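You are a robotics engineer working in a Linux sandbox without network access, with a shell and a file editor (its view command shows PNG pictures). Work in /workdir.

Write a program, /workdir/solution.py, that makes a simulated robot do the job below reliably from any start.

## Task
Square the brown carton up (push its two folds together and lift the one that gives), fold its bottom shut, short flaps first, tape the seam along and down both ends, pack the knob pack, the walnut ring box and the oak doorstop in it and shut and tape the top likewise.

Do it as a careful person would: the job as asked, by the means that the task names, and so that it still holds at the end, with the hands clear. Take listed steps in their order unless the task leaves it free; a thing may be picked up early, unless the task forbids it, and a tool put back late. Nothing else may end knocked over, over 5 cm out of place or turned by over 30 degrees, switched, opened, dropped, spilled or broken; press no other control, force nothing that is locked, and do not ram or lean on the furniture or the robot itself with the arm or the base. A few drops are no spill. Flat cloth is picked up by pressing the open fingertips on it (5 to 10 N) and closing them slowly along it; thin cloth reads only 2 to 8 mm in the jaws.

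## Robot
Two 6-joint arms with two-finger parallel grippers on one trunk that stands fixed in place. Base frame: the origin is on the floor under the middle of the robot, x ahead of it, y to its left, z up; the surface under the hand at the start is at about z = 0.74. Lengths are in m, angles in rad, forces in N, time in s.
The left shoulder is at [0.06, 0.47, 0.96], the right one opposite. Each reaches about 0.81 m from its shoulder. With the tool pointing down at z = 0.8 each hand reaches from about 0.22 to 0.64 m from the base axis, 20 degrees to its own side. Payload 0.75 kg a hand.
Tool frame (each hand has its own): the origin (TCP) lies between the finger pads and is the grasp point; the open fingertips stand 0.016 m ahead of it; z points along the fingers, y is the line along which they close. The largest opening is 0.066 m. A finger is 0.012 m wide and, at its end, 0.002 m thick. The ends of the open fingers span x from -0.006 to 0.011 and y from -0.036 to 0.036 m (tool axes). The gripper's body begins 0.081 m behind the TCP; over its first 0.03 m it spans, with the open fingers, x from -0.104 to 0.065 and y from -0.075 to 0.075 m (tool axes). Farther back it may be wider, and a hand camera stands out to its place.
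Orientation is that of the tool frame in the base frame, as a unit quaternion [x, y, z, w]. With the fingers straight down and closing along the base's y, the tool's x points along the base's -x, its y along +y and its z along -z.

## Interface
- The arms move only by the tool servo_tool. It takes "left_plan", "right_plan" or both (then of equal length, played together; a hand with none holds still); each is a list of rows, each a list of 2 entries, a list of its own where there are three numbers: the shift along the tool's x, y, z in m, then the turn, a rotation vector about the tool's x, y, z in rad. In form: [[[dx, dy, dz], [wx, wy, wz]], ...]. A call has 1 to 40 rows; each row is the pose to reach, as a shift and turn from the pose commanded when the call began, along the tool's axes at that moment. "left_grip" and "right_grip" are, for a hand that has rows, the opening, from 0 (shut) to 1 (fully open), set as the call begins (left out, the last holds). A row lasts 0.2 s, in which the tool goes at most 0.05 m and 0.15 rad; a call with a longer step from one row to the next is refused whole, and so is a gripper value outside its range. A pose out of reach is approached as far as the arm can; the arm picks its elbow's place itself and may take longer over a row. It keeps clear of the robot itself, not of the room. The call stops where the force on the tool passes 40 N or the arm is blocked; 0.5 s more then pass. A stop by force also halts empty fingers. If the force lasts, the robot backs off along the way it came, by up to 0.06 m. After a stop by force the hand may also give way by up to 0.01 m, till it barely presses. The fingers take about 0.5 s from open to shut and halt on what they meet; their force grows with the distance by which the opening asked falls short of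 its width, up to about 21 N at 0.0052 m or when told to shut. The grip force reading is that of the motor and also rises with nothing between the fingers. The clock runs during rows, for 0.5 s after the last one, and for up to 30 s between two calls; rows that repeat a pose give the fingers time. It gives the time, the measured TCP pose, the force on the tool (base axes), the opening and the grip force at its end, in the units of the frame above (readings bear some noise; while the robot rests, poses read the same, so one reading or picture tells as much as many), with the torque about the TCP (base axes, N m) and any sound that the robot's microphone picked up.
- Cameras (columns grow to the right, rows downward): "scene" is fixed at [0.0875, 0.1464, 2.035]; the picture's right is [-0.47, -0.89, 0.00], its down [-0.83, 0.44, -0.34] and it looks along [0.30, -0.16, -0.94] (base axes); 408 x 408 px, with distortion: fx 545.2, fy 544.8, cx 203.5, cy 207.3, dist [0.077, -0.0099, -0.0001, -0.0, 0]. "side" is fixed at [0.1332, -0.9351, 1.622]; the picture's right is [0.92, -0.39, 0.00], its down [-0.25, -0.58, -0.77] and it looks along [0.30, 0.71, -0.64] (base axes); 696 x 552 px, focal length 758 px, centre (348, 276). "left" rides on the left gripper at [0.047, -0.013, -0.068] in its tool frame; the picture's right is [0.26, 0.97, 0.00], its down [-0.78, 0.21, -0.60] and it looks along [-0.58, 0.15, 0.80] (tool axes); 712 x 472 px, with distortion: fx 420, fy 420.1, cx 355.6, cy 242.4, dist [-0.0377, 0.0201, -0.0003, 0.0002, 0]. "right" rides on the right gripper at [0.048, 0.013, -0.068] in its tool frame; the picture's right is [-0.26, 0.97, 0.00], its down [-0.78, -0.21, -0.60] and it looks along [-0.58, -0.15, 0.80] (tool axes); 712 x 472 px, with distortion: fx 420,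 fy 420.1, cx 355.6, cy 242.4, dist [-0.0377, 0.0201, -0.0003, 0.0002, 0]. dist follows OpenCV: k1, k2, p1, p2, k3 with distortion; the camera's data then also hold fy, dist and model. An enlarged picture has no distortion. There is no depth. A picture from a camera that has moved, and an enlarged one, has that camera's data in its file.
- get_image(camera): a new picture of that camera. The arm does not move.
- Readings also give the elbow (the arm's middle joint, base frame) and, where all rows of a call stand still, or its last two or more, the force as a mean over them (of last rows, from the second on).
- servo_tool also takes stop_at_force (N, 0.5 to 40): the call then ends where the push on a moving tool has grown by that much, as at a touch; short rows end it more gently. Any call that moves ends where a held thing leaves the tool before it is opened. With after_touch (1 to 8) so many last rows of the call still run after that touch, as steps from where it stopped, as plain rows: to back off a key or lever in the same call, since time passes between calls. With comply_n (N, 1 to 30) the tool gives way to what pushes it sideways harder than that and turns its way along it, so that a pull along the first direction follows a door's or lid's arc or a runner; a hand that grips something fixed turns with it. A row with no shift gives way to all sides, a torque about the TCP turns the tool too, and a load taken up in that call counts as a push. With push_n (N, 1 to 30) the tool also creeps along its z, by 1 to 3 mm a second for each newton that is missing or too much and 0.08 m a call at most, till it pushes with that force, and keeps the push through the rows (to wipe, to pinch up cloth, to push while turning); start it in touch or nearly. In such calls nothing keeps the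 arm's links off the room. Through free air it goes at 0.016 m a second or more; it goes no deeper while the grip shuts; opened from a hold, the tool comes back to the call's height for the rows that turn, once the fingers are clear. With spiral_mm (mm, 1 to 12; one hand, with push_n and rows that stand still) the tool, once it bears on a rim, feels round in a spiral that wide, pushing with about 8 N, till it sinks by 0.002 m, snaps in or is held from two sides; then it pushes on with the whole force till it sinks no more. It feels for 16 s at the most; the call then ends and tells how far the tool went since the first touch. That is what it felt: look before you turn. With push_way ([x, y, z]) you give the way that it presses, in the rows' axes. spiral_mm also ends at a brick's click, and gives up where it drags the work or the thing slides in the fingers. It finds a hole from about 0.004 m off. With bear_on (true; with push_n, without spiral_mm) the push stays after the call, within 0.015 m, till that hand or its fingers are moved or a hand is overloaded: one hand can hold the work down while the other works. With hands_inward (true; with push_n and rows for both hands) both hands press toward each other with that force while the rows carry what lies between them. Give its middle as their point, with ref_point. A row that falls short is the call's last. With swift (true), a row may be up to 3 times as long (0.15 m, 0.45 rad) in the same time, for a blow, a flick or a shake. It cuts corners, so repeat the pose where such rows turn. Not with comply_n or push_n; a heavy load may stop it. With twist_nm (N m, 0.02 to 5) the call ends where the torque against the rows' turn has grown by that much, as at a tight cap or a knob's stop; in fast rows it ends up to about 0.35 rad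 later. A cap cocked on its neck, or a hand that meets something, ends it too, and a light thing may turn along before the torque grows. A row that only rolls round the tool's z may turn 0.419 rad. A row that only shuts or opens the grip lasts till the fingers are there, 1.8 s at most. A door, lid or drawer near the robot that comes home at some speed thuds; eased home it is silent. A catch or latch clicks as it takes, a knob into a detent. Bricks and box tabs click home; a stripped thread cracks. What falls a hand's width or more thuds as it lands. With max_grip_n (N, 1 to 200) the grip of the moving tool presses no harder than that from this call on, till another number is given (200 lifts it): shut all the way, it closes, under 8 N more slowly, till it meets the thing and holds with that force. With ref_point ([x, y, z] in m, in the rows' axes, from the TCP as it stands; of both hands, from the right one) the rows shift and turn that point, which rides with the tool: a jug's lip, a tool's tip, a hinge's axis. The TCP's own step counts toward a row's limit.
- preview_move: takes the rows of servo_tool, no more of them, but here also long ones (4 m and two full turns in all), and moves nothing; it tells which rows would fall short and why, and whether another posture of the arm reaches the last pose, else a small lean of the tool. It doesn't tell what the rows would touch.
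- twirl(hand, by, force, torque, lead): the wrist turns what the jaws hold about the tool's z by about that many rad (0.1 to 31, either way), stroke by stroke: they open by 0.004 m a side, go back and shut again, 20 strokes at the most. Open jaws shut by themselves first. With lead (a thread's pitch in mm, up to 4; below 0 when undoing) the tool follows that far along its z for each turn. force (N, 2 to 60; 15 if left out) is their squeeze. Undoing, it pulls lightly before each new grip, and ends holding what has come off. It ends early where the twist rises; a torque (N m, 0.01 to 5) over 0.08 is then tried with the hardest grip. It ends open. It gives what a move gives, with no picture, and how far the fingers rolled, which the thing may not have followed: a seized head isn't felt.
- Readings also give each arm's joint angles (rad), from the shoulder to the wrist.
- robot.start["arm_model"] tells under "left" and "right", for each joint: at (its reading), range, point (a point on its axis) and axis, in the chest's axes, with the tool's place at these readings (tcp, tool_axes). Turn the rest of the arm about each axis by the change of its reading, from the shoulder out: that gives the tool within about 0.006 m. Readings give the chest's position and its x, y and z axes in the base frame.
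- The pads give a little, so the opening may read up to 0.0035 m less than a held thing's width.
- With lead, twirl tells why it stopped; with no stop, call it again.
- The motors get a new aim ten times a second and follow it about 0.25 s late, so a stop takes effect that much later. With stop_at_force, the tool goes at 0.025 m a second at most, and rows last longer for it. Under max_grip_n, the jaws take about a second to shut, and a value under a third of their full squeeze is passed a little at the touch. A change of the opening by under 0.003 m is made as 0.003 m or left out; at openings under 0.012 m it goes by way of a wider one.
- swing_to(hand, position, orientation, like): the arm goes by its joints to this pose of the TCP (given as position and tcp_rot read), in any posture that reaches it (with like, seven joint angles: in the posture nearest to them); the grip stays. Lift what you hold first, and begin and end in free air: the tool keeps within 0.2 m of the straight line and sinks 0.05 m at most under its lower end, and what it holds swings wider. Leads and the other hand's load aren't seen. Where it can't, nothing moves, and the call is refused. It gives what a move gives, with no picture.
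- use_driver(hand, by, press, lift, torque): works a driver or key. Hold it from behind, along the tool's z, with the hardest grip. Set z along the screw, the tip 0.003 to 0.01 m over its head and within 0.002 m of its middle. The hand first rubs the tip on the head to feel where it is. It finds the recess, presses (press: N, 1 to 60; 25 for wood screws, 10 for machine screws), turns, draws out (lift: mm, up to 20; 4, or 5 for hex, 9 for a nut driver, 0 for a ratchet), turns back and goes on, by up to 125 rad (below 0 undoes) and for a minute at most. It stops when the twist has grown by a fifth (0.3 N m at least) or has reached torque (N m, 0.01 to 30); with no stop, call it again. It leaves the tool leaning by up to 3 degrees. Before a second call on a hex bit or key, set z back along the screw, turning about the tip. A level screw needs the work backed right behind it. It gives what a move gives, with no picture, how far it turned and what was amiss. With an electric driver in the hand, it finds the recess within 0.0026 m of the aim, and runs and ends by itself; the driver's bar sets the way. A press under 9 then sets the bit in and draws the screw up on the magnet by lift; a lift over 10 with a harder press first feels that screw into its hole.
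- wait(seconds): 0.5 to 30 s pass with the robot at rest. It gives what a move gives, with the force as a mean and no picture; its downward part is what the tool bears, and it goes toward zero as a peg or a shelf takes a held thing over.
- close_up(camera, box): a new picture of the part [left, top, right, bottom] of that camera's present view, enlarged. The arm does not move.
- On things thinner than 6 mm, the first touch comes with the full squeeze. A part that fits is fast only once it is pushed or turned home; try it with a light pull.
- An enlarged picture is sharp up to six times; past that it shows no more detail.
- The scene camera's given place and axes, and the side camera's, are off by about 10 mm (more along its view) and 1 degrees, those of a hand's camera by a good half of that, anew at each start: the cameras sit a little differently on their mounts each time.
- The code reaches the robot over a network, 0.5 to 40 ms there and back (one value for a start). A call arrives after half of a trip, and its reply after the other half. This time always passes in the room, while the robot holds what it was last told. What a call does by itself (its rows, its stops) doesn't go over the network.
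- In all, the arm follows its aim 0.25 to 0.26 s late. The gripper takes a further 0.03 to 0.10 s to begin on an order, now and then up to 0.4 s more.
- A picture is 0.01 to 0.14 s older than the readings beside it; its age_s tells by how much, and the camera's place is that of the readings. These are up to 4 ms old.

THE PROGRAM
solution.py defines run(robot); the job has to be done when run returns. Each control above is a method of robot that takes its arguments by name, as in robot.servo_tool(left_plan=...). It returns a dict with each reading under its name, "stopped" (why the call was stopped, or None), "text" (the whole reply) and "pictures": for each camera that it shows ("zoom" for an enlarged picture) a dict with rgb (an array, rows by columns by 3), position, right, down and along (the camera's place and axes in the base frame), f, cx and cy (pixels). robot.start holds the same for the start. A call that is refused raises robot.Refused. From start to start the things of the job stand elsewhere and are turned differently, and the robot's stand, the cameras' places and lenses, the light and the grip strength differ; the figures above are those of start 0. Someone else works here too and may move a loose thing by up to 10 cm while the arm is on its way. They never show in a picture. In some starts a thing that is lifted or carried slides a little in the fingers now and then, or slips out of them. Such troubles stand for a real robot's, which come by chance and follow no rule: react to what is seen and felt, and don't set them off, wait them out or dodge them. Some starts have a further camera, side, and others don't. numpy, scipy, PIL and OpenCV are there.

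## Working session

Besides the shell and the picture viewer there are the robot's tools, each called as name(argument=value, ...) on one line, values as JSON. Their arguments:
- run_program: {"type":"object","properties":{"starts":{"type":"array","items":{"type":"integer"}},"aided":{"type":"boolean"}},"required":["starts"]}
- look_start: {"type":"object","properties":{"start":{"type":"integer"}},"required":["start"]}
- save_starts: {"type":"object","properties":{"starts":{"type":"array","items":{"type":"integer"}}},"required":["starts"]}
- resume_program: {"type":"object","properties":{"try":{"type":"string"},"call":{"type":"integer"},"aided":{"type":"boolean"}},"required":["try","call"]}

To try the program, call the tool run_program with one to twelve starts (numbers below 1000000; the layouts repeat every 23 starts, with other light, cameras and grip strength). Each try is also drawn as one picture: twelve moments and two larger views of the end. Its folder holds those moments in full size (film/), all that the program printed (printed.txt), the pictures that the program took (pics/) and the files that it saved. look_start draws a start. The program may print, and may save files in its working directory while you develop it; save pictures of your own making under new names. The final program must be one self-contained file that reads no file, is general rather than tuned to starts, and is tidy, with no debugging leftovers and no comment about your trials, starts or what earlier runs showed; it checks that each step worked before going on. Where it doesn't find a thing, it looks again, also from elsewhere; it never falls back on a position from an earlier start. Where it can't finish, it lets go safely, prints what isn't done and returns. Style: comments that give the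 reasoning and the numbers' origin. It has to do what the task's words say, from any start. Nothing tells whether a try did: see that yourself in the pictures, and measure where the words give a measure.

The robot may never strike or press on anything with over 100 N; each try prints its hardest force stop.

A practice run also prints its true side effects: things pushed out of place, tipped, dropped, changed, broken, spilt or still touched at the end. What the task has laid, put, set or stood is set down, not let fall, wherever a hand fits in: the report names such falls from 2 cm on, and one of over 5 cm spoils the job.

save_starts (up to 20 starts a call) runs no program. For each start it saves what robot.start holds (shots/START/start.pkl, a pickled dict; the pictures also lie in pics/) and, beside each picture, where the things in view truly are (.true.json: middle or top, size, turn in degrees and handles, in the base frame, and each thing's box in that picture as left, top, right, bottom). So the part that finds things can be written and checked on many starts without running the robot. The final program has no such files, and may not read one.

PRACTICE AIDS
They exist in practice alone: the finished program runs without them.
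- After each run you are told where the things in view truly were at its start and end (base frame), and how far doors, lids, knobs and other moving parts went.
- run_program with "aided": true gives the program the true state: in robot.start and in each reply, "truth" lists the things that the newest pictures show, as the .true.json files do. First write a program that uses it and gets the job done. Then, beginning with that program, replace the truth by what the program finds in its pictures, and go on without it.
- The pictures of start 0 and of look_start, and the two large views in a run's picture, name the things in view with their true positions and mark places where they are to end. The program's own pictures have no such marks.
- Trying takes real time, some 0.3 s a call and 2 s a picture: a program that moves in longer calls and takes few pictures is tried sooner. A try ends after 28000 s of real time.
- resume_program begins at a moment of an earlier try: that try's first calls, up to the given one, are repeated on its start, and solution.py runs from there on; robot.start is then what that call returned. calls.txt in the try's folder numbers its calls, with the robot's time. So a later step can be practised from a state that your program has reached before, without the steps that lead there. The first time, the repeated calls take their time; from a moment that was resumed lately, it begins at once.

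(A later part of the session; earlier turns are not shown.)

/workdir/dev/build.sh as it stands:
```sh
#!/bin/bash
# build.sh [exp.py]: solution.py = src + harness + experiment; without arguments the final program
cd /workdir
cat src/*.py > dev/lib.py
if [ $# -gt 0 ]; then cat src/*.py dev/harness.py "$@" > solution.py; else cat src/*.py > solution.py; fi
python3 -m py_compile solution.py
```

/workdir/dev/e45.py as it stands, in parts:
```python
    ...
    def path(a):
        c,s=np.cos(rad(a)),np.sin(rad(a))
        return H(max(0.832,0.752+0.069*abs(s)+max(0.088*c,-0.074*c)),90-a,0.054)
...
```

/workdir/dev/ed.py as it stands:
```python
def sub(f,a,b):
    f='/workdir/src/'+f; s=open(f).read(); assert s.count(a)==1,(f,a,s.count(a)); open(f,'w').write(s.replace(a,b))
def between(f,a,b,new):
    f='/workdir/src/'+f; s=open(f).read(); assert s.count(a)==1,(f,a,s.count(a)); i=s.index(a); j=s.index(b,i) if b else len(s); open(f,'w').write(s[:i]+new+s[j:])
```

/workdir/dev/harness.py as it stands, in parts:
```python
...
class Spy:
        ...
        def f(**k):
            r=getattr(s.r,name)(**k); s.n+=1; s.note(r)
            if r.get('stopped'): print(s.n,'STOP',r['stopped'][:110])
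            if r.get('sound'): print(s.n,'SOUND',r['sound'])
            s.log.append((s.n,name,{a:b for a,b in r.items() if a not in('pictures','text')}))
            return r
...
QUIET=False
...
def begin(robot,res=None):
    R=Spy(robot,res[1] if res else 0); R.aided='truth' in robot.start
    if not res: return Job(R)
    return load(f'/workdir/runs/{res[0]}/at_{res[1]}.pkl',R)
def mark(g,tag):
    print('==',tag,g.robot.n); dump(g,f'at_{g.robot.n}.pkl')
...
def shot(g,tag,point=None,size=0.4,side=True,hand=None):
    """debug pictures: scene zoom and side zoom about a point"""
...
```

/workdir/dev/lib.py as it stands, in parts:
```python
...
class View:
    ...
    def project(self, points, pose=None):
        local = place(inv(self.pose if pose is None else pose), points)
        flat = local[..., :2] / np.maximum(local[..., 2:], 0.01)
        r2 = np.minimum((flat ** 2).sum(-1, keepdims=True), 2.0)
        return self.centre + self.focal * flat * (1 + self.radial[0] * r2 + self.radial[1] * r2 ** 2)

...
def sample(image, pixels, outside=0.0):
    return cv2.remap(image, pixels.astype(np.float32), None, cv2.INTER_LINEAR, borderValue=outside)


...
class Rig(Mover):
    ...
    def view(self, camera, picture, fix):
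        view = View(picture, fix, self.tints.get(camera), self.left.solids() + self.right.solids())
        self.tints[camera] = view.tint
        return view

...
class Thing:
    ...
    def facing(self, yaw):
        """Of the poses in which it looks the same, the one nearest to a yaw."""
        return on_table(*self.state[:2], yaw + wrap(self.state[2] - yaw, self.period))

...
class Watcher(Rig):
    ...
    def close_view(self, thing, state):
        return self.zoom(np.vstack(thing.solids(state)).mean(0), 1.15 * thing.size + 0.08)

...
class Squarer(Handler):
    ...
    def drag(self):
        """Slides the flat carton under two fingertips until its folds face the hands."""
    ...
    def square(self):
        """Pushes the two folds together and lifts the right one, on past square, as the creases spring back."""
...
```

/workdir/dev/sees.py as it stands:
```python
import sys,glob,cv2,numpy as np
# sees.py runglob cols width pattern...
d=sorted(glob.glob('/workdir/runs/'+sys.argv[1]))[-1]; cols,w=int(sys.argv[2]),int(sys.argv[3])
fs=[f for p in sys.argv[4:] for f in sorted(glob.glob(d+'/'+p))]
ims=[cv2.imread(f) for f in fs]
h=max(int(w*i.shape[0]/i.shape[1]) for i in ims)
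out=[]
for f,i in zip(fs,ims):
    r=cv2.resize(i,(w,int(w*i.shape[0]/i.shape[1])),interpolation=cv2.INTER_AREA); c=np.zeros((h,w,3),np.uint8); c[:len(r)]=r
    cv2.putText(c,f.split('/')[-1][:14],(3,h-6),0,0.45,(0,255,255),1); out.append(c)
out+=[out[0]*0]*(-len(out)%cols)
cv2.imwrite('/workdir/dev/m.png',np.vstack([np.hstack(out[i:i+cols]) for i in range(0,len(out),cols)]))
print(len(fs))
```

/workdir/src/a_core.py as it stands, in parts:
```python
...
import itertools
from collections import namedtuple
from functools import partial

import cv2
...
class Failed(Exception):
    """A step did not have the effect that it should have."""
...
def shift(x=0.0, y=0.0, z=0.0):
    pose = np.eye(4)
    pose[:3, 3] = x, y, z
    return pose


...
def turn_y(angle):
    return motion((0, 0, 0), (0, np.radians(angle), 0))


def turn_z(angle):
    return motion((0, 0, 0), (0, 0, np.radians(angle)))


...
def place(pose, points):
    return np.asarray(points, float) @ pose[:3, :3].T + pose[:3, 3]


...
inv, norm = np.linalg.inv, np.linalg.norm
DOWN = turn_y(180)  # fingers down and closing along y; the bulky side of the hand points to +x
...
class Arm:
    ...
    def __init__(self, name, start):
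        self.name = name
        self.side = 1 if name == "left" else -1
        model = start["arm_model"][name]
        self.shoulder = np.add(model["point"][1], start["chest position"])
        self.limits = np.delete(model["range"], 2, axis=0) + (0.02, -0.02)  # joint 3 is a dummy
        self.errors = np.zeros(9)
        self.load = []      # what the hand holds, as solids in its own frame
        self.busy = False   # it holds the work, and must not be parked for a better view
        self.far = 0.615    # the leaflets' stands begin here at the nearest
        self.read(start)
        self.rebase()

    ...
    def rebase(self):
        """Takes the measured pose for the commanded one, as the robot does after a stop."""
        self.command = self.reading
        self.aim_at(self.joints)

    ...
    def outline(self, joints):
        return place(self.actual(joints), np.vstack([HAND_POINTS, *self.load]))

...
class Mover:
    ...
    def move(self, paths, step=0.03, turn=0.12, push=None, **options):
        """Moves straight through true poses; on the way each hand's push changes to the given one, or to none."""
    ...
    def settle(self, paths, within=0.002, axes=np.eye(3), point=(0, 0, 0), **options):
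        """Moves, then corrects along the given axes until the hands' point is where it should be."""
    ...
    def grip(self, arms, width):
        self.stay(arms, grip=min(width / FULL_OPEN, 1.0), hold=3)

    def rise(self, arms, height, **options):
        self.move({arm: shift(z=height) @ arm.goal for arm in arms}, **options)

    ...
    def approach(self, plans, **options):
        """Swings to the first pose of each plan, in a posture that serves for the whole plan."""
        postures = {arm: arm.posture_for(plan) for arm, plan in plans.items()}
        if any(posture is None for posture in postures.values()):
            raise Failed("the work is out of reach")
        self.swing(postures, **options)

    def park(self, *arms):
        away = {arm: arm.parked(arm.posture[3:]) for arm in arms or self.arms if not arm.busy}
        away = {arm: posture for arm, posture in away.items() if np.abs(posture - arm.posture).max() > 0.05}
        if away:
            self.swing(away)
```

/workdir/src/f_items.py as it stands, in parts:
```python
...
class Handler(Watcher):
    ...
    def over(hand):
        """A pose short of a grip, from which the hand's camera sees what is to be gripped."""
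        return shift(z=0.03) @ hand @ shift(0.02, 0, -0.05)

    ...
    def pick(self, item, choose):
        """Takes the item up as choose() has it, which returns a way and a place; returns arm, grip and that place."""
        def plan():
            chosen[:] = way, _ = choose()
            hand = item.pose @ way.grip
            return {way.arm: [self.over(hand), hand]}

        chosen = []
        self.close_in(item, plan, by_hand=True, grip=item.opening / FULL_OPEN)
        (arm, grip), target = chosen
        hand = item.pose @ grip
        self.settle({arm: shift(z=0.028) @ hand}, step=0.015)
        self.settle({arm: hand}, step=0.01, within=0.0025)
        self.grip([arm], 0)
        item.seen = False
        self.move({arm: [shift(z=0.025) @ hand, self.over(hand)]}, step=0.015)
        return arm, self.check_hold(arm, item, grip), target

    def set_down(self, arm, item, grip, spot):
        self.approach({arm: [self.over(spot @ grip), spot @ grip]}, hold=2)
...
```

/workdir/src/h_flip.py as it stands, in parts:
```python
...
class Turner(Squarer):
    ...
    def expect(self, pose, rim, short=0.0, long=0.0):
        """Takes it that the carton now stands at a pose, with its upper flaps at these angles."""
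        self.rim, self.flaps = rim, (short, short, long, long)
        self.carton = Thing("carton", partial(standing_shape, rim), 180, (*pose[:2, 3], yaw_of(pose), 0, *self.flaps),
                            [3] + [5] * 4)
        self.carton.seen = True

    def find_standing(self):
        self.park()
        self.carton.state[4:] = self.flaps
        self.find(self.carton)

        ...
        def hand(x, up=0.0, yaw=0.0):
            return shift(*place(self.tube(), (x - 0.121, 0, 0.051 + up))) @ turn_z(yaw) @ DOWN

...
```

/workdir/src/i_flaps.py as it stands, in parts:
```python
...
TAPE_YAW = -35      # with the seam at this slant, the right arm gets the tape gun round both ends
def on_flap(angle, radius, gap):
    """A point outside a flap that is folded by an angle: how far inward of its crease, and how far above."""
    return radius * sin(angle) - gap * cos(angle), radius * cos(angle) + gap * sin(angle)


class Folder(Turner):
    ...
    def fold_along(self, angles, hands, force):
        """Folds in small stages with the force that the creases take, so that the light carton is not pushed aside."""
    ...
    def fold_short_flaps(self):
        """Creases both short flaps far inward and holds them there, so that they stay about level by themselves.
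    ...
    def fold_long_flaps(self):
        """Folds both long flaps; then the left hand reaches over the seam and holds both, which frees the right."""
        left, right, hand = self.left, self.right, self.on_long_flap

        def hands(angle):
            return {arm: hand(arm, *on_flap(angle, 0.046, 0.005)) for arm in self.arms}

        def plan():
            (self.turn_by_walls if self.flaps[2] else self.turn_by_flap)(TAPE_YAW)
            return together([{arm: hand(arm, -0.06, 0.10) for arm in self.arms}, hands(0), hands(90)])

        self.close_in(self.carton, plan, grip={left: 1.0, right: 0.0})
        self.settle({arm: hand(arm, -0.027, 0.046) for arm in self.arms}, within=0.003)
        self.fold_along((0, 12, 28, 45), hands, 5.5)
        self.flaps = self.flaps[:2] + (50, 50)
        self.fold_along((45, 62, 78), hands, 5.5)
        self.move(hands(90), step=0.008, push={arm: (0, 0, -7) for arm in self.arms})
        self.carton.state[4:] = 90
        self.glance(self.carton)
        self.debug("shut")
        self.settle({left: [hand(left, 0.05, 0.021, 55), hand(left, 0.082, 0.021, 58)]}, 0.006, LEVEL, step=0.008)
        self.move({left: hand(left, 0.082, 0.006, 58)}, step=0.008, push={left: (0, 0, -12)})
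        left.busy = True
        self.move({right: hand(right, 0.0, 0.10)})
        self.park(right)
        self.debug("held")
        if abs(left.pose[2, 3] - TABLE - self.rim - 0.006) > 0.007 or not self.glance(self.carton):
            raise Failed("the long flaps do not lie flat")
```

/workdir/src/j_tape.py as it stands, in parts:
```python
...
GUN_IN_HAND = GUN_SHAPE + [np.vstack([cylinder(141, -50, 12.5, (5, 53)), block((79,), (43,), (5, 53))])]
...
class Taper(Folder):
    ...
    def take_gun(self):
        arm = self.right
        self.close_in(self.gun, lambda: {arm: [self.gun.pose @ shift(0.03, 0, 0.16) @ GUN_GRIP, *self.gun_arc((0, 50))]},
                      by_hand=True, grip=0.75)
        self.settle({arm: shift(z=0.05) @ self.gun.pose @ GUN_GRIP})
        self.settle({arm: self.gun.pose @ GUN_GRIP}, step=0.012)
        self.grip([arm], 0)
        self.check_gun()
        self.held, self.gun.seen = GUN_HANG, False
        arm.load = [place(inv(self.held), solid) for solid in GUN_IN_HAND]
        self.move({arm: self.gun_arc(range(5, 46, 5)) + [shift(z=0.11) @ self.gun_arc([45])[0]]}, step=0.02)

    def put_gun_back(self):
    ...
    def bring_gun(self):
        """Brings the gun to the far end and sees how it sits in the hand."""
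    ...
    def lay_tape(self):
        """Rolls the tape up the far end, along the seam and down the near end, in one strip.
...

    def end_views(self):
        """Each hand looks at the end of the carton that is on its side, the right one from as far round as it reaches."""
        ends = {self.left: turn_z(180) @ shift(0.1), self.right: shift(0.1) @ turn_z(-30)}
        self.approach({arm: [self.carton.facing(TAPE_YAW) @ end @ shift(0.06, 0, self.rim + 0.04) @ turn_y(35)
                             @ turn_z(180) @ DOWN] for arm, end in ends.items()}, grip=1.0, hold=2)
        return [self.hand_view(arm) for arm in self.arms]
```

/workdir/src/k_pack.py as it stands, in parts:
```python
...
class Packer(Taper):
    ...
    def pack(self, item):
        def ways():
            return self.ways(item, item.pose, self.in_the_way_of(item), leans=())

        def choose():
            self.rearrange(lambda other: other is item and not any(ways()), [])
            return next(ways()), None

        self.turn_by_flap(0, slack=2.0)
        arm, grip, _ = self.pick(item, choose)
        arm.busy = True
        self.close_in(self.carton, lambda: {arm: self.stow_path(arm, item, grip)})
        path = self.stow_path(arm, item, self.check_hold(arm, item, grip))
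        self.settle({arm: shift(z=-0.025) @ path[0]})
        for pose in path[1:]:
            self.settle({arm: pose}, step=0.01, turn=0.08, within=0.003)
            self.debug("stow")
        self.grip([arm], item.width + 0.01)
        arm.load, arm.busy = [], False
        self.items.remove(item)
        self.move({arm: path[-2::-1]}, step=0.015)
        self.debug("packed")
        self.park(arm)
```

```bash
cd /workdir; python3 - <<'E'
import sys; sys.path.insert(0,'dev')
from ed import *
sub('a_core.py','''        self.busy = False   # it holds''','''        self.put_back = None    # the step that returns this to where it was taken from
        self.busy = False   # it holds''')
sub('f_items.py','''        item.seen = False
        self.move({arm: [shift(z=0.025) @ hand, self.over(hand)]}, step=0.015)
''','''        item.seen = False
        arm.load = [place(inv(grip), solid) for solid in item.shape()]
        arm.put_back = partial(self.set_down, arm, item, grip, item.pose)
        self.move({arm: [shift(z=0.025) @ hand, self.over(hand)]}, step=0.015)
''')
sub('h_flip.py','''                            [3] + [5] * 4)''','''                            [3, 5, 5, 8, 8])''')
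sub('i_flaps.py','''        self.settle({arm: hand(arm, -0.027, 0.046) for arm in self.arms}, within=0.003)
        self.fold_along((0, 12, 28, 45), hands, 5.5)
        self.flaps = self.flaps[:2] + (50, 50)
''','''        angles = (28, 45) if self.flaps[2] else (0, 12, 28, 45)
        self.settle({arm: hand(arm, *on_flap(angles[0], 0.046, 0.027)) for arm in self.arms}, within=0.003)
        self.fold_along(angles, hands, 5.5)
        self.flaps = self.flaps[:2] + (65, 65)      # from now on they are shut, or sprung back to about 50 degrees
''')
sub('j_tape.py','''        arm.load = [place(inv(self.held), solid) for solid in GUN_IN_HAND]
''','''        arm.load, arm.put_back = [place(inv(self.held), solid) for solid in GUN_IN_HAND], self.put_gun_back
''')
between('j_tape.py','    def end_views',None,'''    def check_tape(self):
        """Looks at the seam from above and at each end from a hand. Taped card is redder than the card beside it."""
        def redder(view, points):
            """By how much, on the paler of the two sides of the seam."""
            def tone(*offsets):
                pixels = view.project(place(pose, np.array(points)[:, None] + np.outer(offsets, (0, 1, 0))))
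                return np.median(sample(view.red, pixels), axis=1)

            return np.min([tone(*side * np.r_[0.008, 0.012, 0.016]) - tone(*side * np.r_[0.034, 0.04, 0.046])
                           for side in (1, -1)], axis=0)

        self.find_standing()
        pose, above = self.carton.facing(TAPE_YAW), self.close_view(self.carton, self.carton.state)
        ends = {self.left: turn_z(180) @ shift(0.1), self.right: shift(0.1) @ turn_z(-30)}   # as far round as it reaches
        self.approach({arm: [pose @ end @ shift(0.06, 0, self.rim + 0.04) @ turn_y(35) @ turn_z(180) @ DOWN]
                       for arm, end in ends.items()}, grip=1.0, hold=2)
        near, far = map(self.hand_view, self.arms)
        self.park()
        # The tape measures 0.1 to 0.25 and bare card under 0.02; where the tape glares, another view shows it.
        seam = [(x, 0, self.rim + 0.002) for x in np.linspace(-0.084, 0.084, 15)]
        along = np.mean(np.max([redder(view, seam) for view in (above, near, far)], axis=0) > 0.04)
        down = [0.005 * np.sum(redder(view, [(x, 0, self.rim - depth) for depth in np.arange(0.0075, 0.07, 0.005)]) > 0.07)
                + 0.005 for view, x in ((near, -0.0985), (far, 0.0985))]
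        self.debug("tape", along, down, (above, near, far))
        if along < 0.85 or min(down) < 0.03:
            raise Failed("the tape does not run all along the seam and down both ends")

    def seal(self):
        self.fold_long_flaps()
        self.take_gun()
        self.bring_gun()
        self.lay_tape()
        self.left.busy = False
        self.rise([self.left], 0.08)
        self.park(self.left)
        self.put_gun_back()
        self.check_tape()
        self.flaps = (90,) * 4

    def shut(self):
        if not self.flaps[2]:
            self.fold_short_flaps()
        self.seal()
''')
sub('k_pack.py','''        self.grip([arm], item.width + 0.01)
''','''        if arm.width < item.width - 0.007:
            raise Failed(f"the {item.name} is no longer in the hand")
        self.grip([arm], item.width + 0.01)
''')
open('src/z_job.py','w').write('''

# ----------------------------------------------------------------------------------------- the job

class Job(Packer):
    """Runs the steps, and after any trouble gets the hands clear so that the step can begin anew."""

    def let_go(self):
        for arm in self.arms:
            arm.rebase()
            arm.busy = False
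            if arm.width < 0.012:   # nothing that is carried is this thin
                arm.load = []
        pinching = [arm for arm in self.arms if 0.0005 < arm.width < 0.012]
        if pinching:
            self.grip(pinching, 0.033)
        clear = self.carton.top + 0.06
        for arm in self.arms:
            back = shift(z=0.01) @ arm.goal @ shift(z=-0.025)
            low = arm.outline(arm.posture)[:, 2].min()
            if low < clear:
                with suppress(Failed):      # at the end of its reach the arm gets clear by parking
                    self.move({arm: [back, shift(z=clear - low) @ back]}, step=0.015)
        self.park()
        for arm in self.arms:
            if arm.load:
                arm.put_back()

    def succeeds(self, step, *arguments):
        try:
            step(*arguments)
            return True
        except (Failed, self.robot.Refused) as trouble:
            print(f"Trouble: {trouble}")
        for _ in range(3):
            with suppress(Failed, self.robot.Refused):
                self.let_go()
                break
        return False

    def steps(self):
        yield "measuring the robot", self.calibrate
        yield "finding the things", self.survey
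        yield "squaring the carton up", self.square_up
        yield "standing it bottom up", self.stand_up
        yield "shutting and taping the bottom", self.shut
        yield "turning it over", self.turn_over
        for item in self.items:
            yield f"packing the {item.name}", partial(self.pack, item)
        yield "shutting and taping the top", self.shut

    def square_up(self):
        self.drag()
        self.square()

    def debug(self, *a):
        pass


def run(robot):
    job = Job(robot)
    steps = list(job.steps())
    for done, (_, step) in enumerate(steps):
        if not any(job.succeeds(step) for _ in range(4)):
            print("Not done:", "; ".join(name for name, _ in steps[done:]))
            return
    print("The carton is packed, shut and taped.")
''')
sub('a_core.py','from collections import namedtuple\n','from collections import namedtuple\nfrom contextlib import suppress\n')
E
cat >> dev/harness.py <<'E'
_dbg0=Job.debug
def _dbg2(s,*a):
    if isinstance(a[0],str) and a[0]=='tape':
        print(s.robot.n,'tape %.2f'%a[1],np.round(np.array(a[2])*1e3))
        for i,v in enumerate(a[3]): cv2.imwrite(f'tape_{s.robot.n:04d}_{i}.jpg',np.uint8(np.clip(v.rgb,0,255))[...,::-1])
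    elif VERB[0] or (isinstance(a[0],str) and a[0] in KEY): _dbg0(s,*a)
VERB=[True]; KEY=set()
Job.debug=_dbg2
def flow(g,first=0,last=99,tries=4):
    steps=[("cal",g.calibrate),("survey",g.survey),("square",g.square_up),("stand",g.stand_up),("bottom",g.shut),("over",g.turn_over)]+[(n,partial(lambda n:g.pack(next(i for i in g.items if n in i.name)),n)) for n in("knob","doorstop","ring")]+[("top",g.shut)]
    for name,step in steps[first:last]:
        if not any(g.succeeds(step) for _ in range(tries)): print('NOT DONE',name); return
        mark(g,name)
E
cat > dev/x3.py <<'E'
@guarded
def run(robot):
    global QUIET; QUIET=True
    g=begin(robot,('085_start13',579)); g.expect(g.carton.pose,g.rim); g.fold_short_flaps(); mark(g,'short'); g.seal(); mark(g,'top')
E
dev/build.sh dev/x3.py
```

```text
(no output)
```

resume_program(try="085_start13", call=579, aided=true)

```text
start 13: the program ran to its end; ended at 1337 s after 163 calls; force stops 0; side effects: none; picture: runs/086_start13/film.png
truly, at the start (base frame, m): brown carton middle [0.39, -0.09, 0.742], turned -90.0 degrees; knob pack middle [0.55, 0.005, 0.756], turned 97.0 degrees; brown carton inside top [0.348, -0.09, 0.808], turned -90.0 degrees; walnut ring box middle [0.393, 0.183, 0.759], turned 20.0 degrees; oak doorstop middle [0.466, 0.117, 0.757], turned 88.0 degrees; brown carton front bottom flap middle [0.309, -0.09, 0.742], turned to 0.0 degrees (shut 90.0, open 0.0); brown carton left bottom flap middle [0.313, -0.06, 0.748], turned to 0.0 degrees (shut 90.0, open 0.0); brown carton back bottom flap middle [0.309, -0.22, 0.75], turned to 0.0 degrees (shut 90.0, open 0.0); brown carton left wall middle [0.39, -0.06, 0.748], turned to 2.0 degrees (shut 90.0, open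 0.0); brown carton back wall middle [0.39, -0.22, 0.75], turned to 178.0 degrees (shut 90.0, open 0.0); brown carton left top flap middle [0.467, -0.06, 0.748], turned to 0.0 degrees (shut 90.0, open 0.0); brown carton front top flap middle [0.471, -0.09, 0.742], turned to 0.0 degrees (shut 90.0, open 0.0); brown carton back top flap middle [0.471, -0.22, 0.75], turned to 0.0 degrees (shut 90.0, open 0.0); red tape gun middle [0.434, -0.461, 0.769], turned 10.0 degrees; carton leaflet middle [0.719, -0.155, 0.873], turned -90.0 degrees
truly, at the end (base frame, m): brown carton middle [0.333, -0.093, 0.79], turned 143.0 degrees; knob pack middle [0.422, -0.065, 0.763], turned -127.0 degrees; walnut ring box middle [0.351, -0.063, 0.763], turned -37.0 degrees; oak doorstop middle [0.327, -0.009, 0.764], turned -125.0 degrees; red tape gun middle [0.438, -0.455, 0.769], turned 11.0 degrees
truly, parts that move: brown carton front bottom flap turns from 90 (shut) to 0 (open) degrees: 0 at the start, 0 to 90.2 on the way, 90 at the end; brown carton left bottom flap turns from 90 (shut) to 0 (open) degrees: 0 at the start, 0 to 90.1 on the way, 89.7 at the end; brown carton back bottom flap turns from 90 (shut) to 0 (open) degrees: 0 at the start, 0 to 90.4 on the way, 90 at the end; brown carton left wall turns from 90 (shut) to 0 (open) degrees: 2 at the start, 2 to 87.3 on the way, 87.2 at the end; brown carton back wall turns from 90 (shut) to 0 (open) degrees: 178 at the start, 92.7 to 178 on the way, 92.8 at the end; brown carton left top flap turns from 90 (shut) to 0 (open) degrees: 0 at the start, 0 to 145.3 on the way, 90.1 at the end; brown carton front top flap turns from 90 (shut) to 0 (open) degrees: 0 at the start, -0.3 to 90.4 on the way, 90.2 at the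 end; brown carton back top flap turns from 90 (shut) to 0 (open) degrees: 0 at the start, 0 to 90.4 on the way, 90.4 at the end
790 144 90 W 87.3 bb90 fb90 lb90 bt25 ft30 lt88 rt88 | l 2 0 3 w66 | r 2 1 3 w0
651 45 : 333 -91 790 143 90 W 87.3 bb90 fb90 lb90 bt33 ft48 lt88 rt88 | l 0 0 -3 w66 | r 0 0 2 w0
657 62 : 333 -91 790 143 90 W 87.3 bb90 fb90 lb90 bt55 ft62 lt89 rt89 | l 2 4 -1 w66 | r 0 0 3 w0
660 78 : 333 -91 790 143 90 W 87.3 bb90 fb90 lb90 bt73 ft77 lt89 rt89 | l 3 3 -1 w66 | r 0 1 2 w0
662 see carton [368 -35] [-38  -2  90  90  84  92] 0.81 0.29 | ([0.333, -0.091], 143.0)
663 shut : 333 -91 790 143 90 W 87.3 bb90 fb90 lb90 bt90 ft90 lt90 rt90 | l 3 2 1 w66 | r 0 1 2 w0
668 held : 333 -91 790 143 90 W 87.3 bb90 fb90 lb90 bt89 ft90 lt90 rt90 | l -1 -4 1 w65 | r -1 -2 6 w0
681 hold seat [ -2   0   0  -1 -11   0] 0.72 ['0.065', '0.022']
684 roll [135   5 -62] : 333 -92 790 143 90 W 87.3 bb90 fb90 lb90 bt89 ft90 lt90 rt90 | l -1 -3 1 w65 | r -4 -3 3 w22
689 roll [125 -30 -62] : 333 -92 790 143 90 W 87.3 bb90 fb90 lb90 bt89 ft90 lt90 rt90 | l -1 -3 1 w65 | r -3 -3 5 w22
691 roll [ 85 -12 -62] : 333 -92 790 143 90 W 87.3 bb90 fb90 lb90 bt89 ft90 lt90 rt90 | l -1 -3 1 w65 | r -21 20 4 w22
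694 roll [112  24 -50] : 333 -93 790 143 90 W 87.3 bb90 fb90 lb90 bt89 ft90 lt90 rt90 | l -1 -2 1 w65 | r -6 -4 6 w22
697 roll [ 85  26 -35] : 333 -93 790 143 90 W 87.2 bb90 fb90 lb90 bt89 ft90 lt90 rt90 | l -1 -2 1 w65 | r -6 -4 4 w22
699 roll [ 50  -5 -15] : 333 -93 790 143 90 W 87.2 bb90 fb90 lb90 bt90 ft90 lt90 rt90 | l 3 1 2 w66 | r -11 -2 -15 w22
703 roll [-20  -5   0] : 333 -92 790 143 90 W 87.2 bb90 fb90 lb90 bt90 ft90 lt90 rt90 | l 8 3 2 w66 | r -4 -1 -17 w22
705 roll [-88  -5  25] : 333 -92 790 143 90 W 87.2 bb90 fb90 lb90 bt90 ft90 lt90 | l 7 3 2 w66 | r -2 0 -18 w22
711 roll [-100   24   45] : 333 -92 790 143 90 W 87.2 bb90 fb90 lb90 bt90 ft90 lt90 rt90 | l 7 3 2 w66 | r -5 -5 5 w22
714 roll [-122   10   58] : 333 -92 790 143 90 W 87.2 bb90 fb90 lb90 bt90 ft90 lt90 rt90 | l 7 3 2 w66 | r -5 -6 0 w22
717 roll [-122  -18   64] : 333 -92 790 143 90 W 87.2 bb90 fb90 lb90 bt90 ft90 lt90 rt90 | l 7 3 2 w66 | r -4 -5 0 w22
719 roll [-75 -45  64] : 333 -92 790 143 90 W 87.2 bb90 fb90 lb90 bt90 ft90 lt90 rt90 | l 6 3 2 w66 | r 24 -14 -8 w22
721 roll [-160  -20   45] : 333 -92 790 143 90 W 87.2 bb90 fb90 lb90 bt90 ft90 lt90 rt90 | l 6 3 2 w66 | r 3 -7 21 w22
724 roll [-60 110   0] : 333 -92 790 143 90 W 87.2 bb90 fb90 lb90 bt90 ft90 lt90 rt90 | l 6 3 2 w66 | r -5 -20 9 w22
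733 gun back : 333 -93 790 143 90 W 87.2 lb90 ft90 lt90 | l 0 1 5 w66 | r 7 -2 13 w50
741 tape 1.00 [70. 70.]
== top 741
```

```bash
cd /workdir; head -22 runs/086*/printed.txt | cut -c1-150;  python3 dev/sees.py '086*' 3 460 'tape_*' && echo ok
```

```text
600 15 : 308 -37 790 92 90 W 87.2 bb90 fb90 lb90 rb90 lt13 rt13 | l 0 0 1 w0 | r 1 1 3 w0
602 35 : 309 -37 790 92 90 W 87.2 bb90 fb90 lb90 rb90 lt31 rt30 | l -2 -1 1 w0 | r 0 3 2 w0
604 60 : 309 -37 790 92 90 W 87.2 bb90 fb90 lb90 rb90 lt56 rt56 | l -2 0 1 w0 | r 1 2 2 w0
606 85 : 309 -37 790 92 90 W 87.2 bb90 fb90 lb90 rb90 lt83 rt80 | l -3 0 1 w0 | r 1 2 3 w0
608 110 : 309 -37 790 92 90 W 87.2 bb90 fb90 lb90 rb90 lt108 rt107 | l -2 0 1 w0 | r 0 1 2 w0
610 135 : 309 -37 790 92 90 W 87.2 bb90 fb90 lb90 rb90 lt133 rt133 | l -2 0 1 w0 | r 0 0 1 w0
612 155 : 309 -37 790 92 90 W 87.2 bb90 fb90 lb90 rb90 lt143 rt142 | l -2 7 -2 w0 | r -1 -6 -3 w0
617 creased : 308 -35 790 92 90 W None  | l -1 1 5 w0 | r -1 -1 4 w0
== short 617
642 12 : 334 -88 790 143 90 W 87.2 bb90 fb90 lb90 bt10 ft15 lt88 rt86 | l 0 1 -2 w66 | r 1 0 1 w0
648 28 : 334 -89 790 144 90 W 87.3 bb90 fb90 lb90 bt25 ft30 lt88 rt88 | l 2 0 3 w66 | r 2 1 3 w0
651 45 : 333 -91 790 143 90 W 87.3 bb90 fb90 lb90 bt33 ft48 lt88 rt88 | l 0 0 -3 w66 | r 0 0 2 w0
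657 62 : 333 -91 790 143 90 W 87.3 bb90 fb90 lb90 bt55 ft62 lt89 rt89 | l 2 4 -1 w66 | r 0 0 3 w0
660 78 : 333 -91 790 143 90 W 87.3 bb90 fb90 lb90 bt73 ft77 lt89 rt89 | l 3 3 -1 w66 | r 0 1 2 w0
662 see carton [368 -35] [-38  -2  90  90  84  92] 0.81 0.29 | ([0.333, -0.091], 143.0)
663 shut : 333 -91 790 143 90 W 87.3 bb90 fb90 lb90 bt90 ft90 lt90 rt90 | l 3 2 1 w66 | r 0 1 2 w0
668 held : 333 -91 790 143 90 W 87.3 bb90 fb90 lb90 bt89 ft90 lt90 rt90 | l -1 -4 1 w65 | r -1 -2 6 w0
681 hold seat [ -2   0   0  -1 -11   0] 0.72 ['0.065', '0.022']
684 roll [135   5 -62] : 333 -92 790 143 90 W 87.3 bb90 fb90 lb90 bt89 ft90 lt90 rt90 | l -1 -3 1 w65 | r -4 -3 3 w22
689 roll [125 -30 -62] : 333 -92 790 143 90 W 87.3 bb90 fb90 lb90 bt89 ft90 lt90 rt90 | l -1 -3 1 w65 | r -3 -3 5 w22
691 roll [ 85 -12 -62] : 333 -92 790 143 90 W 87.3 bb90 fb90 lb90 bt89 ft90 lt90 rt90 | l -1 -3 1 w65 | r -21 20 4 w22
694 roll [112  24 -50] : 333 -93 790 143 90 W 87.3 bb90 fb90 lb90 bt89 ft90 lt90 rt90 | l -1 -2 1 w65 | r -6 -4 6 w22
3
ok
```

View /workdir/dev/m.png

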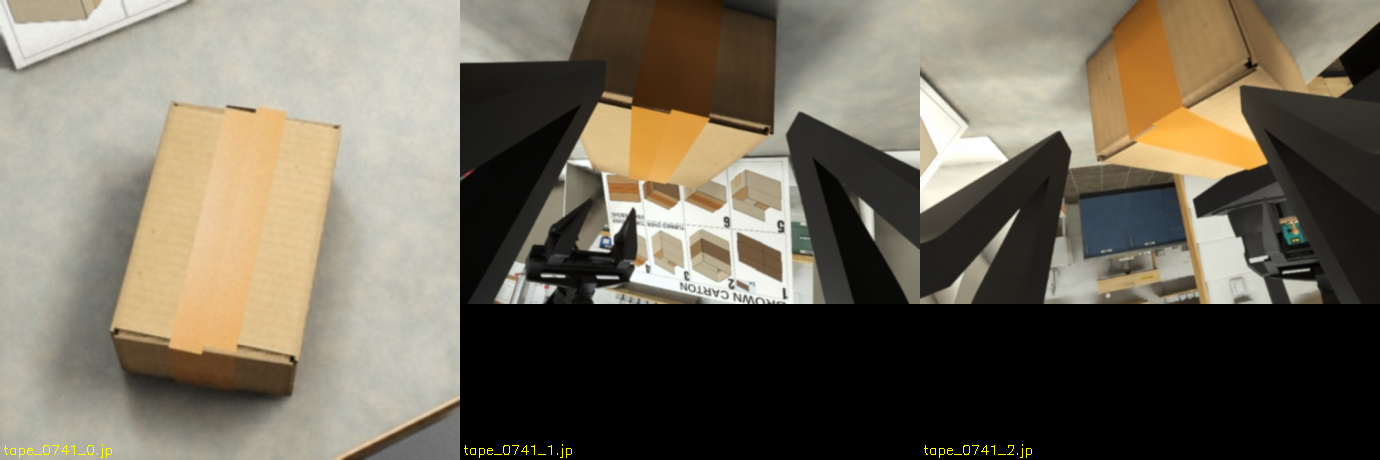

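```bash
cd /workdir; cat >> dev/harness.py <<'E'
import builtins
def print(*a,**k):
    with open('log.txt','a') as f: builtins.print(*a,**k,file=f)
_succ=Job.succeeds
def _dsucc(s,step,*a):
    def wrapped(*a):
        try: step(*a)
        except Exception as e:
            t=traceback.extract_tb(e.__traceback__); print(s.robot.n,'FAIL','>'.join(f.name for f in t[1:] if f.name[0] not in '_<' and f.name not in('play','move','stay'))[:110],':',str(e)[:100])
            try: shot(s,'fail',size=0.6,side=False)
            except Exception: pass
            raise
    return _succ(s,wrapped,*a)
Job.succeeds=_dsucc
_lg=Job.let_go
def _dlg(s):
    try: _lg(s)
    except Exception as e:
        print(s.robot.n,'FAIL let_go','>'.join(f.name for f in traceback.extract_tb(e.__traceback__)[1:] if f.name[0] not in '_<')[:80],str(e)[:100]); raise
Job.let_go=_dlg
E
cat > dev/full.py <<'E'
@guarded
def run(robot):
    global QUIET; QUIET=True
    flow(begin(robot),tries=3)
E
cat > dev/lg.sh <<'E'
#!/bin/bash
# lg.sh n [pattern]: key lines of the logs of the last n runs
cd /workdir/runs; for d in $(ls | sort -n | tail -${1:-1}); do echo "## $d $(grep '^==' $d/log.txt | tr -d '=' | tr '\n' ' ')"; grep -E "${2:-FAIL|STOP|SOUND|NOT DONE|tape |Error|line }" $d/log.txt | cut -c1-210 | head -${3:-14}; done
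E
chmod +x dev/lg.sh; dev/build.sh dev/full.py
```

```text
(no output)
```

run_program(starts=[13,1,4,0], aided=true)

```text
start 13: the program ran to its end; ended at 1026 s after 585 calls; force stops 0; side effects: none; picture: runs/087_start13/film.png
truly, at the start (base frame, m): brown carton middle [0.39, -0.09, 0.742], turned -90.0 degrees; knob pack middle [0.55, 0.005, 0.756], turned 97.0 degrees; brown carton inside top [0.348, -0.09, 0.808], turned -90.0 degrees; walnut ring box middle [0.393, 0.183, 0.759], turned 20.0 degrees; oak doorstop middle [0.466, 0.117, 0.757], turned 88.0 degrees; brown carton front bottom flap middle [0.309, -0.09, 0.742], turned to 0.0 degrees (shut 90.0, open 0.0); brown carton left bottom flap middle [0.313, -0.06, 0.748], turned to 0.0 degrees (shut 90.0, open 0.0); brown carton back bottom flap middle [0.309, -0.22, 0.75], turned to 0.0 degrees (shut 90.0, open 0.0); brown carton left wall middle [0.39, -0.06, 0.748], turned to 2.0 degrees (shut 90.0, open 0.0); brown carton back wall middle [0.39, -0.22, 0.75], turned to 178.0 degrees (shut 90.0, open 0.0); brown carton left top flap middle [0.467, -0.06, 0.748], turned to 0.0 degrees (shut 90.0, open 0.0); brown carton front top flap middle [0.471, -0.09, 0.742], turned to 0.0 degrees (shut 90.0, open 0.0); brown carton back top flap middle [0.471, -0.22, 0.75], turned to 0.0 degrees (shut 90.0, open 0.0); red tape gun middle [0.434, -0.461, 0.769], turned 10.0 degrees; carton leaflet middle [0.719, -0.155, 0.873], turned -90.0 degrees
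truly, at the end (base frame, m): brown carton middle [0.288, -0.017, 0.854], turned -30.0 degrees; knob pack middle [0.556, -0.34, 0.756], turned -60.0 degrees; brown carton inside top [0.322, 0.041, 0.896], turned -30.0 degrees; walnut ring box middle [0.563, 0.152, 0.759], turned 2.0 degrees; oak doorstop middle [0.535, 0.222, 0.757], turned 0.0 degrees; red tape gun middle [0.442, -0.451, 0.769], turned 15.0 degrees; brown carton back bottom flap middle [0.348, 0.073, 0.922], turned to 51.5 degrees (shut 90.0, open 0.0)
truly, parts that move: brown carton front bottom flap turns from 90 (shut) to 0 (open) degrees: 0 at the start, -0.6 to 91.1 on the way, 53.5 at the end; brown carton left bottom flap turns from 90 (shut) to 0 (open) degrees: 0 at the start, -10.6 to 147.1 on the way, 88.9 at the end; brown carton back bottom flap turns from 90 (shut) to 0 (open) degrees: 0 at the start, 0 to 90.4 on the way, 51.5 at the end; brown carton left wall turns from 90 (shut) to 0 (open) degrees: 2 at the start, 2 to 135 on the way, 87 at the end; brown carton back wall turns from 90 (shut) to 0 (open) degrees: 178 at the start, 45 to 178 on the way, 93 at the end; brown carton left top flap turns from 90 (shut) to 0 (open) degrees: 0 at the start, 0 to 1.2 on the way, 1.2 at the end; brown carton front top flap turns from 90 (shut) to 0 (open) degrees: 0 at the start, -1 to 4.2 on the way, -0.1 at the end; brown carton back top flap turns from 90 (shut) to 0 (open) degrees: 0 at the start, -1 to 20.1 on the way, 8.8 at the end

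start 1: the program ran to its end; ended at 866 s after 508 calls; force stops 0; side effects: none; picture: runs/087_start1/film.png
truly, at the start (base frame, m): brown carton middle [0.457, -0.094, 0.742], turned -110.0 degrees; knob pack middle [0.571, 0.137, 0.756], turned 24.0 degrees; brown carton inside top [0.417, -0.079, 0.808], turned -110.0 degrees; walnut ring box middle [0.362, 0.078, 0.759], turned 71.0 degrees; oak doorstop middle [0.395, 0.205, 0.757], turned -154.0 degrees; brown carton back bottom flap middle [0.335, -0.187, 0.75], turned to 0.0 degrees (shut 90.0, open 0.0); brown carton back wall middle [0.412, -0.216, 0.75], turned to 178.0 degrees (shut 90.0, open 0.0); brown carton right bottom flap middle [0.329, -0.217, 0.744], turned to -0.0 degrees (shut 90.0, open 0.0); brown carton right wall middle [0.401, -0.244, 0.744], turned to 2.0 degrees (shut 90.0, open 0.0); brown carton left bottom flap middle [0.394, -0.039, 0.748], turned to 0.0 degrees (shut 90.0, open 0.0); brown carton back top flap middle [0.488, -0.244, 0.75], turned to 0.0 degrees (shut 90.0, open 0.0); brown carton front bottom flap middle [0.38, -0.066, 0.742], turned to 0.0 degrees (shut 90.0, open 0.0); brown carton right top flap middle [0.474, -0.271, 0.744], turned to -0.0 degrees (shut 90.0, open 0.0); brown carton left wall middle [0.467, -0.066, 0.748], turned to 2.0 degrees (shut 90.0, open 0.0); brown carton front top flap middle [0.533, -0.122, 0.742], turned to 0.0 degrees (shut 90.0, open 0.0); brown carton left top flap middle [0.54, -0.092, 0.748], turned to 0.0 degrees (shut 90.0, open 0.0)
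truly, at the end (base frame, m): knob pack middle [0.574, 0.219, 0.756], turned 3.0 degrees; brown carton inside top [0.338, 0.058, 0.808], turned -91.0 degrees; walnut ring box middle [0.607, -0.369, 0.759], turned -60.0 degrees; oak doorstop middle [0.588, -0.271, 0.757], turned 59.0 degrees; red tape gun middle [0.425, -0.424, 0.769], turned 10.0 degrees
truly, parts that move: brown carton back bottom flap turns from 90 (shut) to 0 (open) degrees: 0 at the start, 0 to 0 on the way, 0 at the end; brown carton back wall turns from 90 (shut) to 0 (open) degrees: 178 at the start, 45 to 178 on the way, 93.4 at the end; brown carton right bottom flap turns from 90 (shut) to 0 (open) degrees: -0 at the start, -0 to 0.1 on the way, 0.1 at the end; brown carton right wall turns from 90 (shut) to 0 (open) degrees: 2 at the start, 2 to 135 on the way, 86.6 at the end; brown carton left bottom flap turns from 90 (shut) to 0 (open) degrees: 0 at the start, 0 to 0 on the way, 0 at the end; brown carton back top flap turns from 90 (shut) to 0 (open) degrees: 0 at the start, 0 to 1.8 on the way, 1 at the end; brown carton front bottom flap turns from 90 (shut) to 0 (open) degrees: 0 at the start, 0 to 0.2 on the way, 0.2 at the end; brown carton right top flap turns from 90 (shut) to 0 (open) degrees: -0 at the start, -1.2 to -0 on the way, -0.3 at the end

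start 4: the program ran to its end; ended at 270 s after 143 calls; force stops 0; side effects: none; picture: runs/087_start4/film.png
truly, at the start (base frame, m): brown carton middle [0.466, -0.102, 0.742], turned -105.0 degrees; knob pack middle [0.434, 0.086, 0.756], turned 160.0 degrees; brown carton inside top [0.426, -0.091, 0.808], turned -105.0 degrees; walnut ring box middle [0.313, -0.013, 0.759], turned -89.0 degrees; oak doorstop middle [0.51, 0.171, 0.757], turned 7.0 degrees; brown carton back bottom flap middle [0.354, -0.206, 0.75], turned to 0.0 degrees (shut 90.0, open 0.0); brown carton back wall middle [0.432, -0.227, 0.75], turned to 178.0 degrees (shut 90.0, open 0.0); brown carton left bottom flap middle [0.4, -0.052, 0.748], turned to 0.0 degrees (shut 90.0, open 0.0); brown carton back top flap middle [0.511, -0.249, 0.75], turned to 0.0 degrees (shut 90.0, open 0.0); brown carton front bottom flap middle [0.388, -0.08, 0.742], turned to 0.0 degrees (shut 90.0, open 0.0); brown carton left wall middle [0.474, -0.073, 0.748], turned to 2.0 degrees (shut 90.0, open 0.0); brown carton front top flap middle [0.545, -0.123, 0.742], turned to 0.0 degrees (shut 90.0, open 0.0); brown carton left top flap middle [0.549, -0.093, 0.748], turned to 0.0 degrees (shut 90.0, open 0.0); red tape gun middle [0.458, -0.458, 0.769], turned 14.0 degrees; carton leaflet middle [0.751, -0.161, 0.873], turned -92.0 degrees
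truly, at the end (base frame, m): brown carton middle [0.466, -0.102, 0.742], turned -105.0 degrees; knob pack middle [0.434, 0.086, 0.756], turned 160.0 degrees; brown carton inside top [0.426, -0.091, 0.808], turned -105.0 degrees; walnut ring box middle [0.58, -0.338, 0.759], turned -29.0 degrees; oak doorstop middle [0.51, 0.171, 0.757], turned 7.0 degrees; red tape gun middle [0.458, -0.458, 0.769], turned 14.0 degrees
truly, parts that move: brown carton back bottom flap turns from 90 (shut) to 0 (open) degrees: 0 at the start, 0 to 0 on the way, 0 at the end; brown carton back wall turns from 90 (shut) to 0 (open) degrees: 178 at the start, 178 to 178 on the way, 178 at the end; brown carton left bottom flap turns from 90 (shut) to 0 (open) degrees: 0 at the start, 0 to 0 on the way, 0 at the end; brown carton back top flap turns from 90 (shut) to 0 (open) degrees: 0 at the start, 0 to 0 on the way, 0 at the end; brown carton front bottom flap turns from 90 (shut) to 0 (open) degrees: 0 at the start, 0 to 0 on the way, 0 at the end; brown carton left wall turns from 90 (shut) to 0 (open) degrees: 2 at the start, 2 to 2 on the way, 2 at the end; brown carton front top flap turns from 90 (shut) to 0 (open) degrees: 0 at the start, 0 to 0 on the way, 0 at the end; brown carton left top flap turns from 90 (shut) to 0 (open) degrees: 0 at the start, 0 to 0 on the way, 0 at the end

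start 0: the program ran to its end; ended at 232 s after 113 calls; force stops 0; side effects: none; picture: runs/087_start0/film.png
truly, at the start (base frame, m): brown carton middle [0.391, -0.112, 0.742], turned -2.0 degrees; knob pack middle [0.325, 0.195, 0.756], turned -173.0 degrees; brown carton inside top [0.39, -0.154, 0.808], turned -2.0 degrees; walnut ring box middle [0.596, 0.178, 0.759], turned -127.0 degrees; oak doorstop middle [0.393, 0.102, 0.757], turned 30.0 degrees; brown carton left bottom flap middle [0.359, -0.188, 0.748], turned to 0.0 degrees (shut 90.0, open 0.0); brown carton front bottom flap middle [0.388, -0.193, 0.742], turned to 0.0 degrees (shut 90.0, open 0.0); brown carton left wall middle [0.361, -0.111, 0.748], turned to 2.0 degrees (shut 90.0, open 0.0); brown carton back bottom flap middle [0.518, -0.197, 0.75], turned to 0.0 degrees (shut 90.0, open 0.0); brown carton left top flap middle [0.364, -0.033, 0.748], turned to 0.0 degrees (shut 90.0, open 0.0); brown carton back wall middle [0.521, -0.116, 0.75], turned to 178.0 degrees (shut 90.0, open 0.0); brown carton front top flap middle [0.394, -0.03, 0.742], turned to 0.0 degrees (shut 90.0, open 0.0); brown carton right bottom flap middle [0.549, -0.194, 0.744], turned to -0.0 degrees (shut 90.0, open 0.0); brown carton back top flap middle [0.524, -0.035, 0.75], turned to 0.0 degrees (shut 90.0, open 0.0); red tape gun middle [0.455, -0.46, 0.769], turned 14.0 degrees; carton leaflet middle [0.754, -0.148, 0.873], turned -90.0 degrees
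truly, at the end (base frame, m): brown carton middle [0.391, -0.112, 0.742], turned -2.0 degrees; knob pack middle [0.325, 0.195, 0.756], turned -173.0 degrees; brown carton inside top [0.39, -0.154, 0.808], turned -2.0 degrees; walnut ring box middle [0.596, 0.178, 0.759], turned -127.0 degrees; oak doorstop middle [0.393, 0.102, 0.757], turned 30.0 degrees; red tape gun middle [0.455, -0.46, 0.769], turned 14.0 degrees
truly, parts that move: brown carton left bottom flap turns from 90 (shut) to 0 (open) degrees: 0 at the start, 0 to 0 on the way, 0 at the end; brown carton front bottom flap turns from 90 (shut) to 0 (open) degrees: 0 at the start, 0 to 0 on the way, 0 at the end; brown carton left wall turns from 90 (shut) to 0 (open) degrees: 2 at the start, 2 to 2 on the way, 2 at the end; brown carton back bottom flap turns from 90 (shut) to 0 (open) degrees: 0 at the start, 0 to 0 on the way, 0 at the end; brown carton left top flap turns from 90 (shut) to 0 (open) degrees: 0 at the start, 0 to 0 on the way, 0 at the end; brown carton back wall turns from 90 (shut) to 0 (open) degrees: 178 at the start, 178 to 178 on the way, 178 at the end; brown carton front top flap turns from 90 (shut) to 0 (open) degrees: 0 at the start, 0 to 0 on the way, 0 at the end; brown carton right bottom flap turns from 90 (shut) to 0 (open) degrees: -0 at the start, -0 to -0 on the way, -0 at the end
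```

```bash
cd /workdir; dev/lg.sh 4
```

```text
## 087_start0  cal 53  survey 88 
95 FAIL square_up>drag>close_in>approach : the work is out of reach
103 FAIL square_up>drag>close_in>approach : the work is out of reach
111 FAIL square_up>drag>close_in>approach : the work is out of reach
NOT DONE square
## 087_start1  cal 49  survey 95  square 501 
53 see tape g [ 428 -386] [-57] 0.54 0.69 | ([0.425, -0.424], 10.0)
58 see tape g [ 402 -431] [9] 0.54 0.96 | ([0.425, -0.424], 10.0)
208 FAIL square_up>drag : the flat carton does not slide into place
279 FAIL set_aside>set_down>approach : the work is out of reach
314 FAIL set_aside>set_down>approach : the work is out of reach
342 FAIL set_aside>set_down>approach : the work is out of reach
373 FAIL set_aside>set_down>approach : the work is out of reach
502 FAIL stand_up>close_in>plan>push_out>close_in>approach : the work is out of reach
504 FAIL stand_up>close_in>plan>push_out>close_in>approach : the work is out of reach
506 FAIL stand_up>close_in>plan>push_out>close_in>approach : the work is out of reach
NOT DONE stand
## 087_start13  cal 50  survey 87  square 219  stand 246 
54 see tape g [ 439 -418] [-58] 0.61 0.91 | 
59 see tape g [ 431 -460] [10] 0.78 1.00 | ([0.434, -0.461], 10.0)
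377 STOP stopped in row 3 (right hand): the arm was blocked; the commanded pose is now the measured one
377 FAIL shut>seal>lay_tape>roll : stopped in row 3 (right hand): the arm was blocked; the commanded pose is now the measured one
470 STOP stopped in row 3 (right hand): the arm was blocked; the commanded pose is now the measured one
470 FAIL shut>seal>lay_tape>roll : stopped in row 3 (right hand): the arm was blocked; the commanded pose is now the measured one
569 STOP stopped in row 3 (right hand): the arm was blocked; the commanded pose is now the measured one
569 FAIL shut>seal>lay_tape>roll : stopped in row 3 (right hand): the arm was blocked; the commanded pose is now the measured one
NOT DONE bottom
## 087_start4  cal 52  survey 93 
56 see tape g [ 471 -408] [-80] 0.54 0.60 | ([0.458, -0.458], 14.0)
61 see tape g [ 434 -465] [14] 0.49 1.00 | ([0.458, -0.458], 14.0)
125 FAIL square_up>drag>close_in>approach : the work is out of reach
133 FAIL square_up>drag>close_in>approach : the work is out of reach
141 FAIL square_up>drag>close_in>approach : the work is out of reach
NOT DONE square
```

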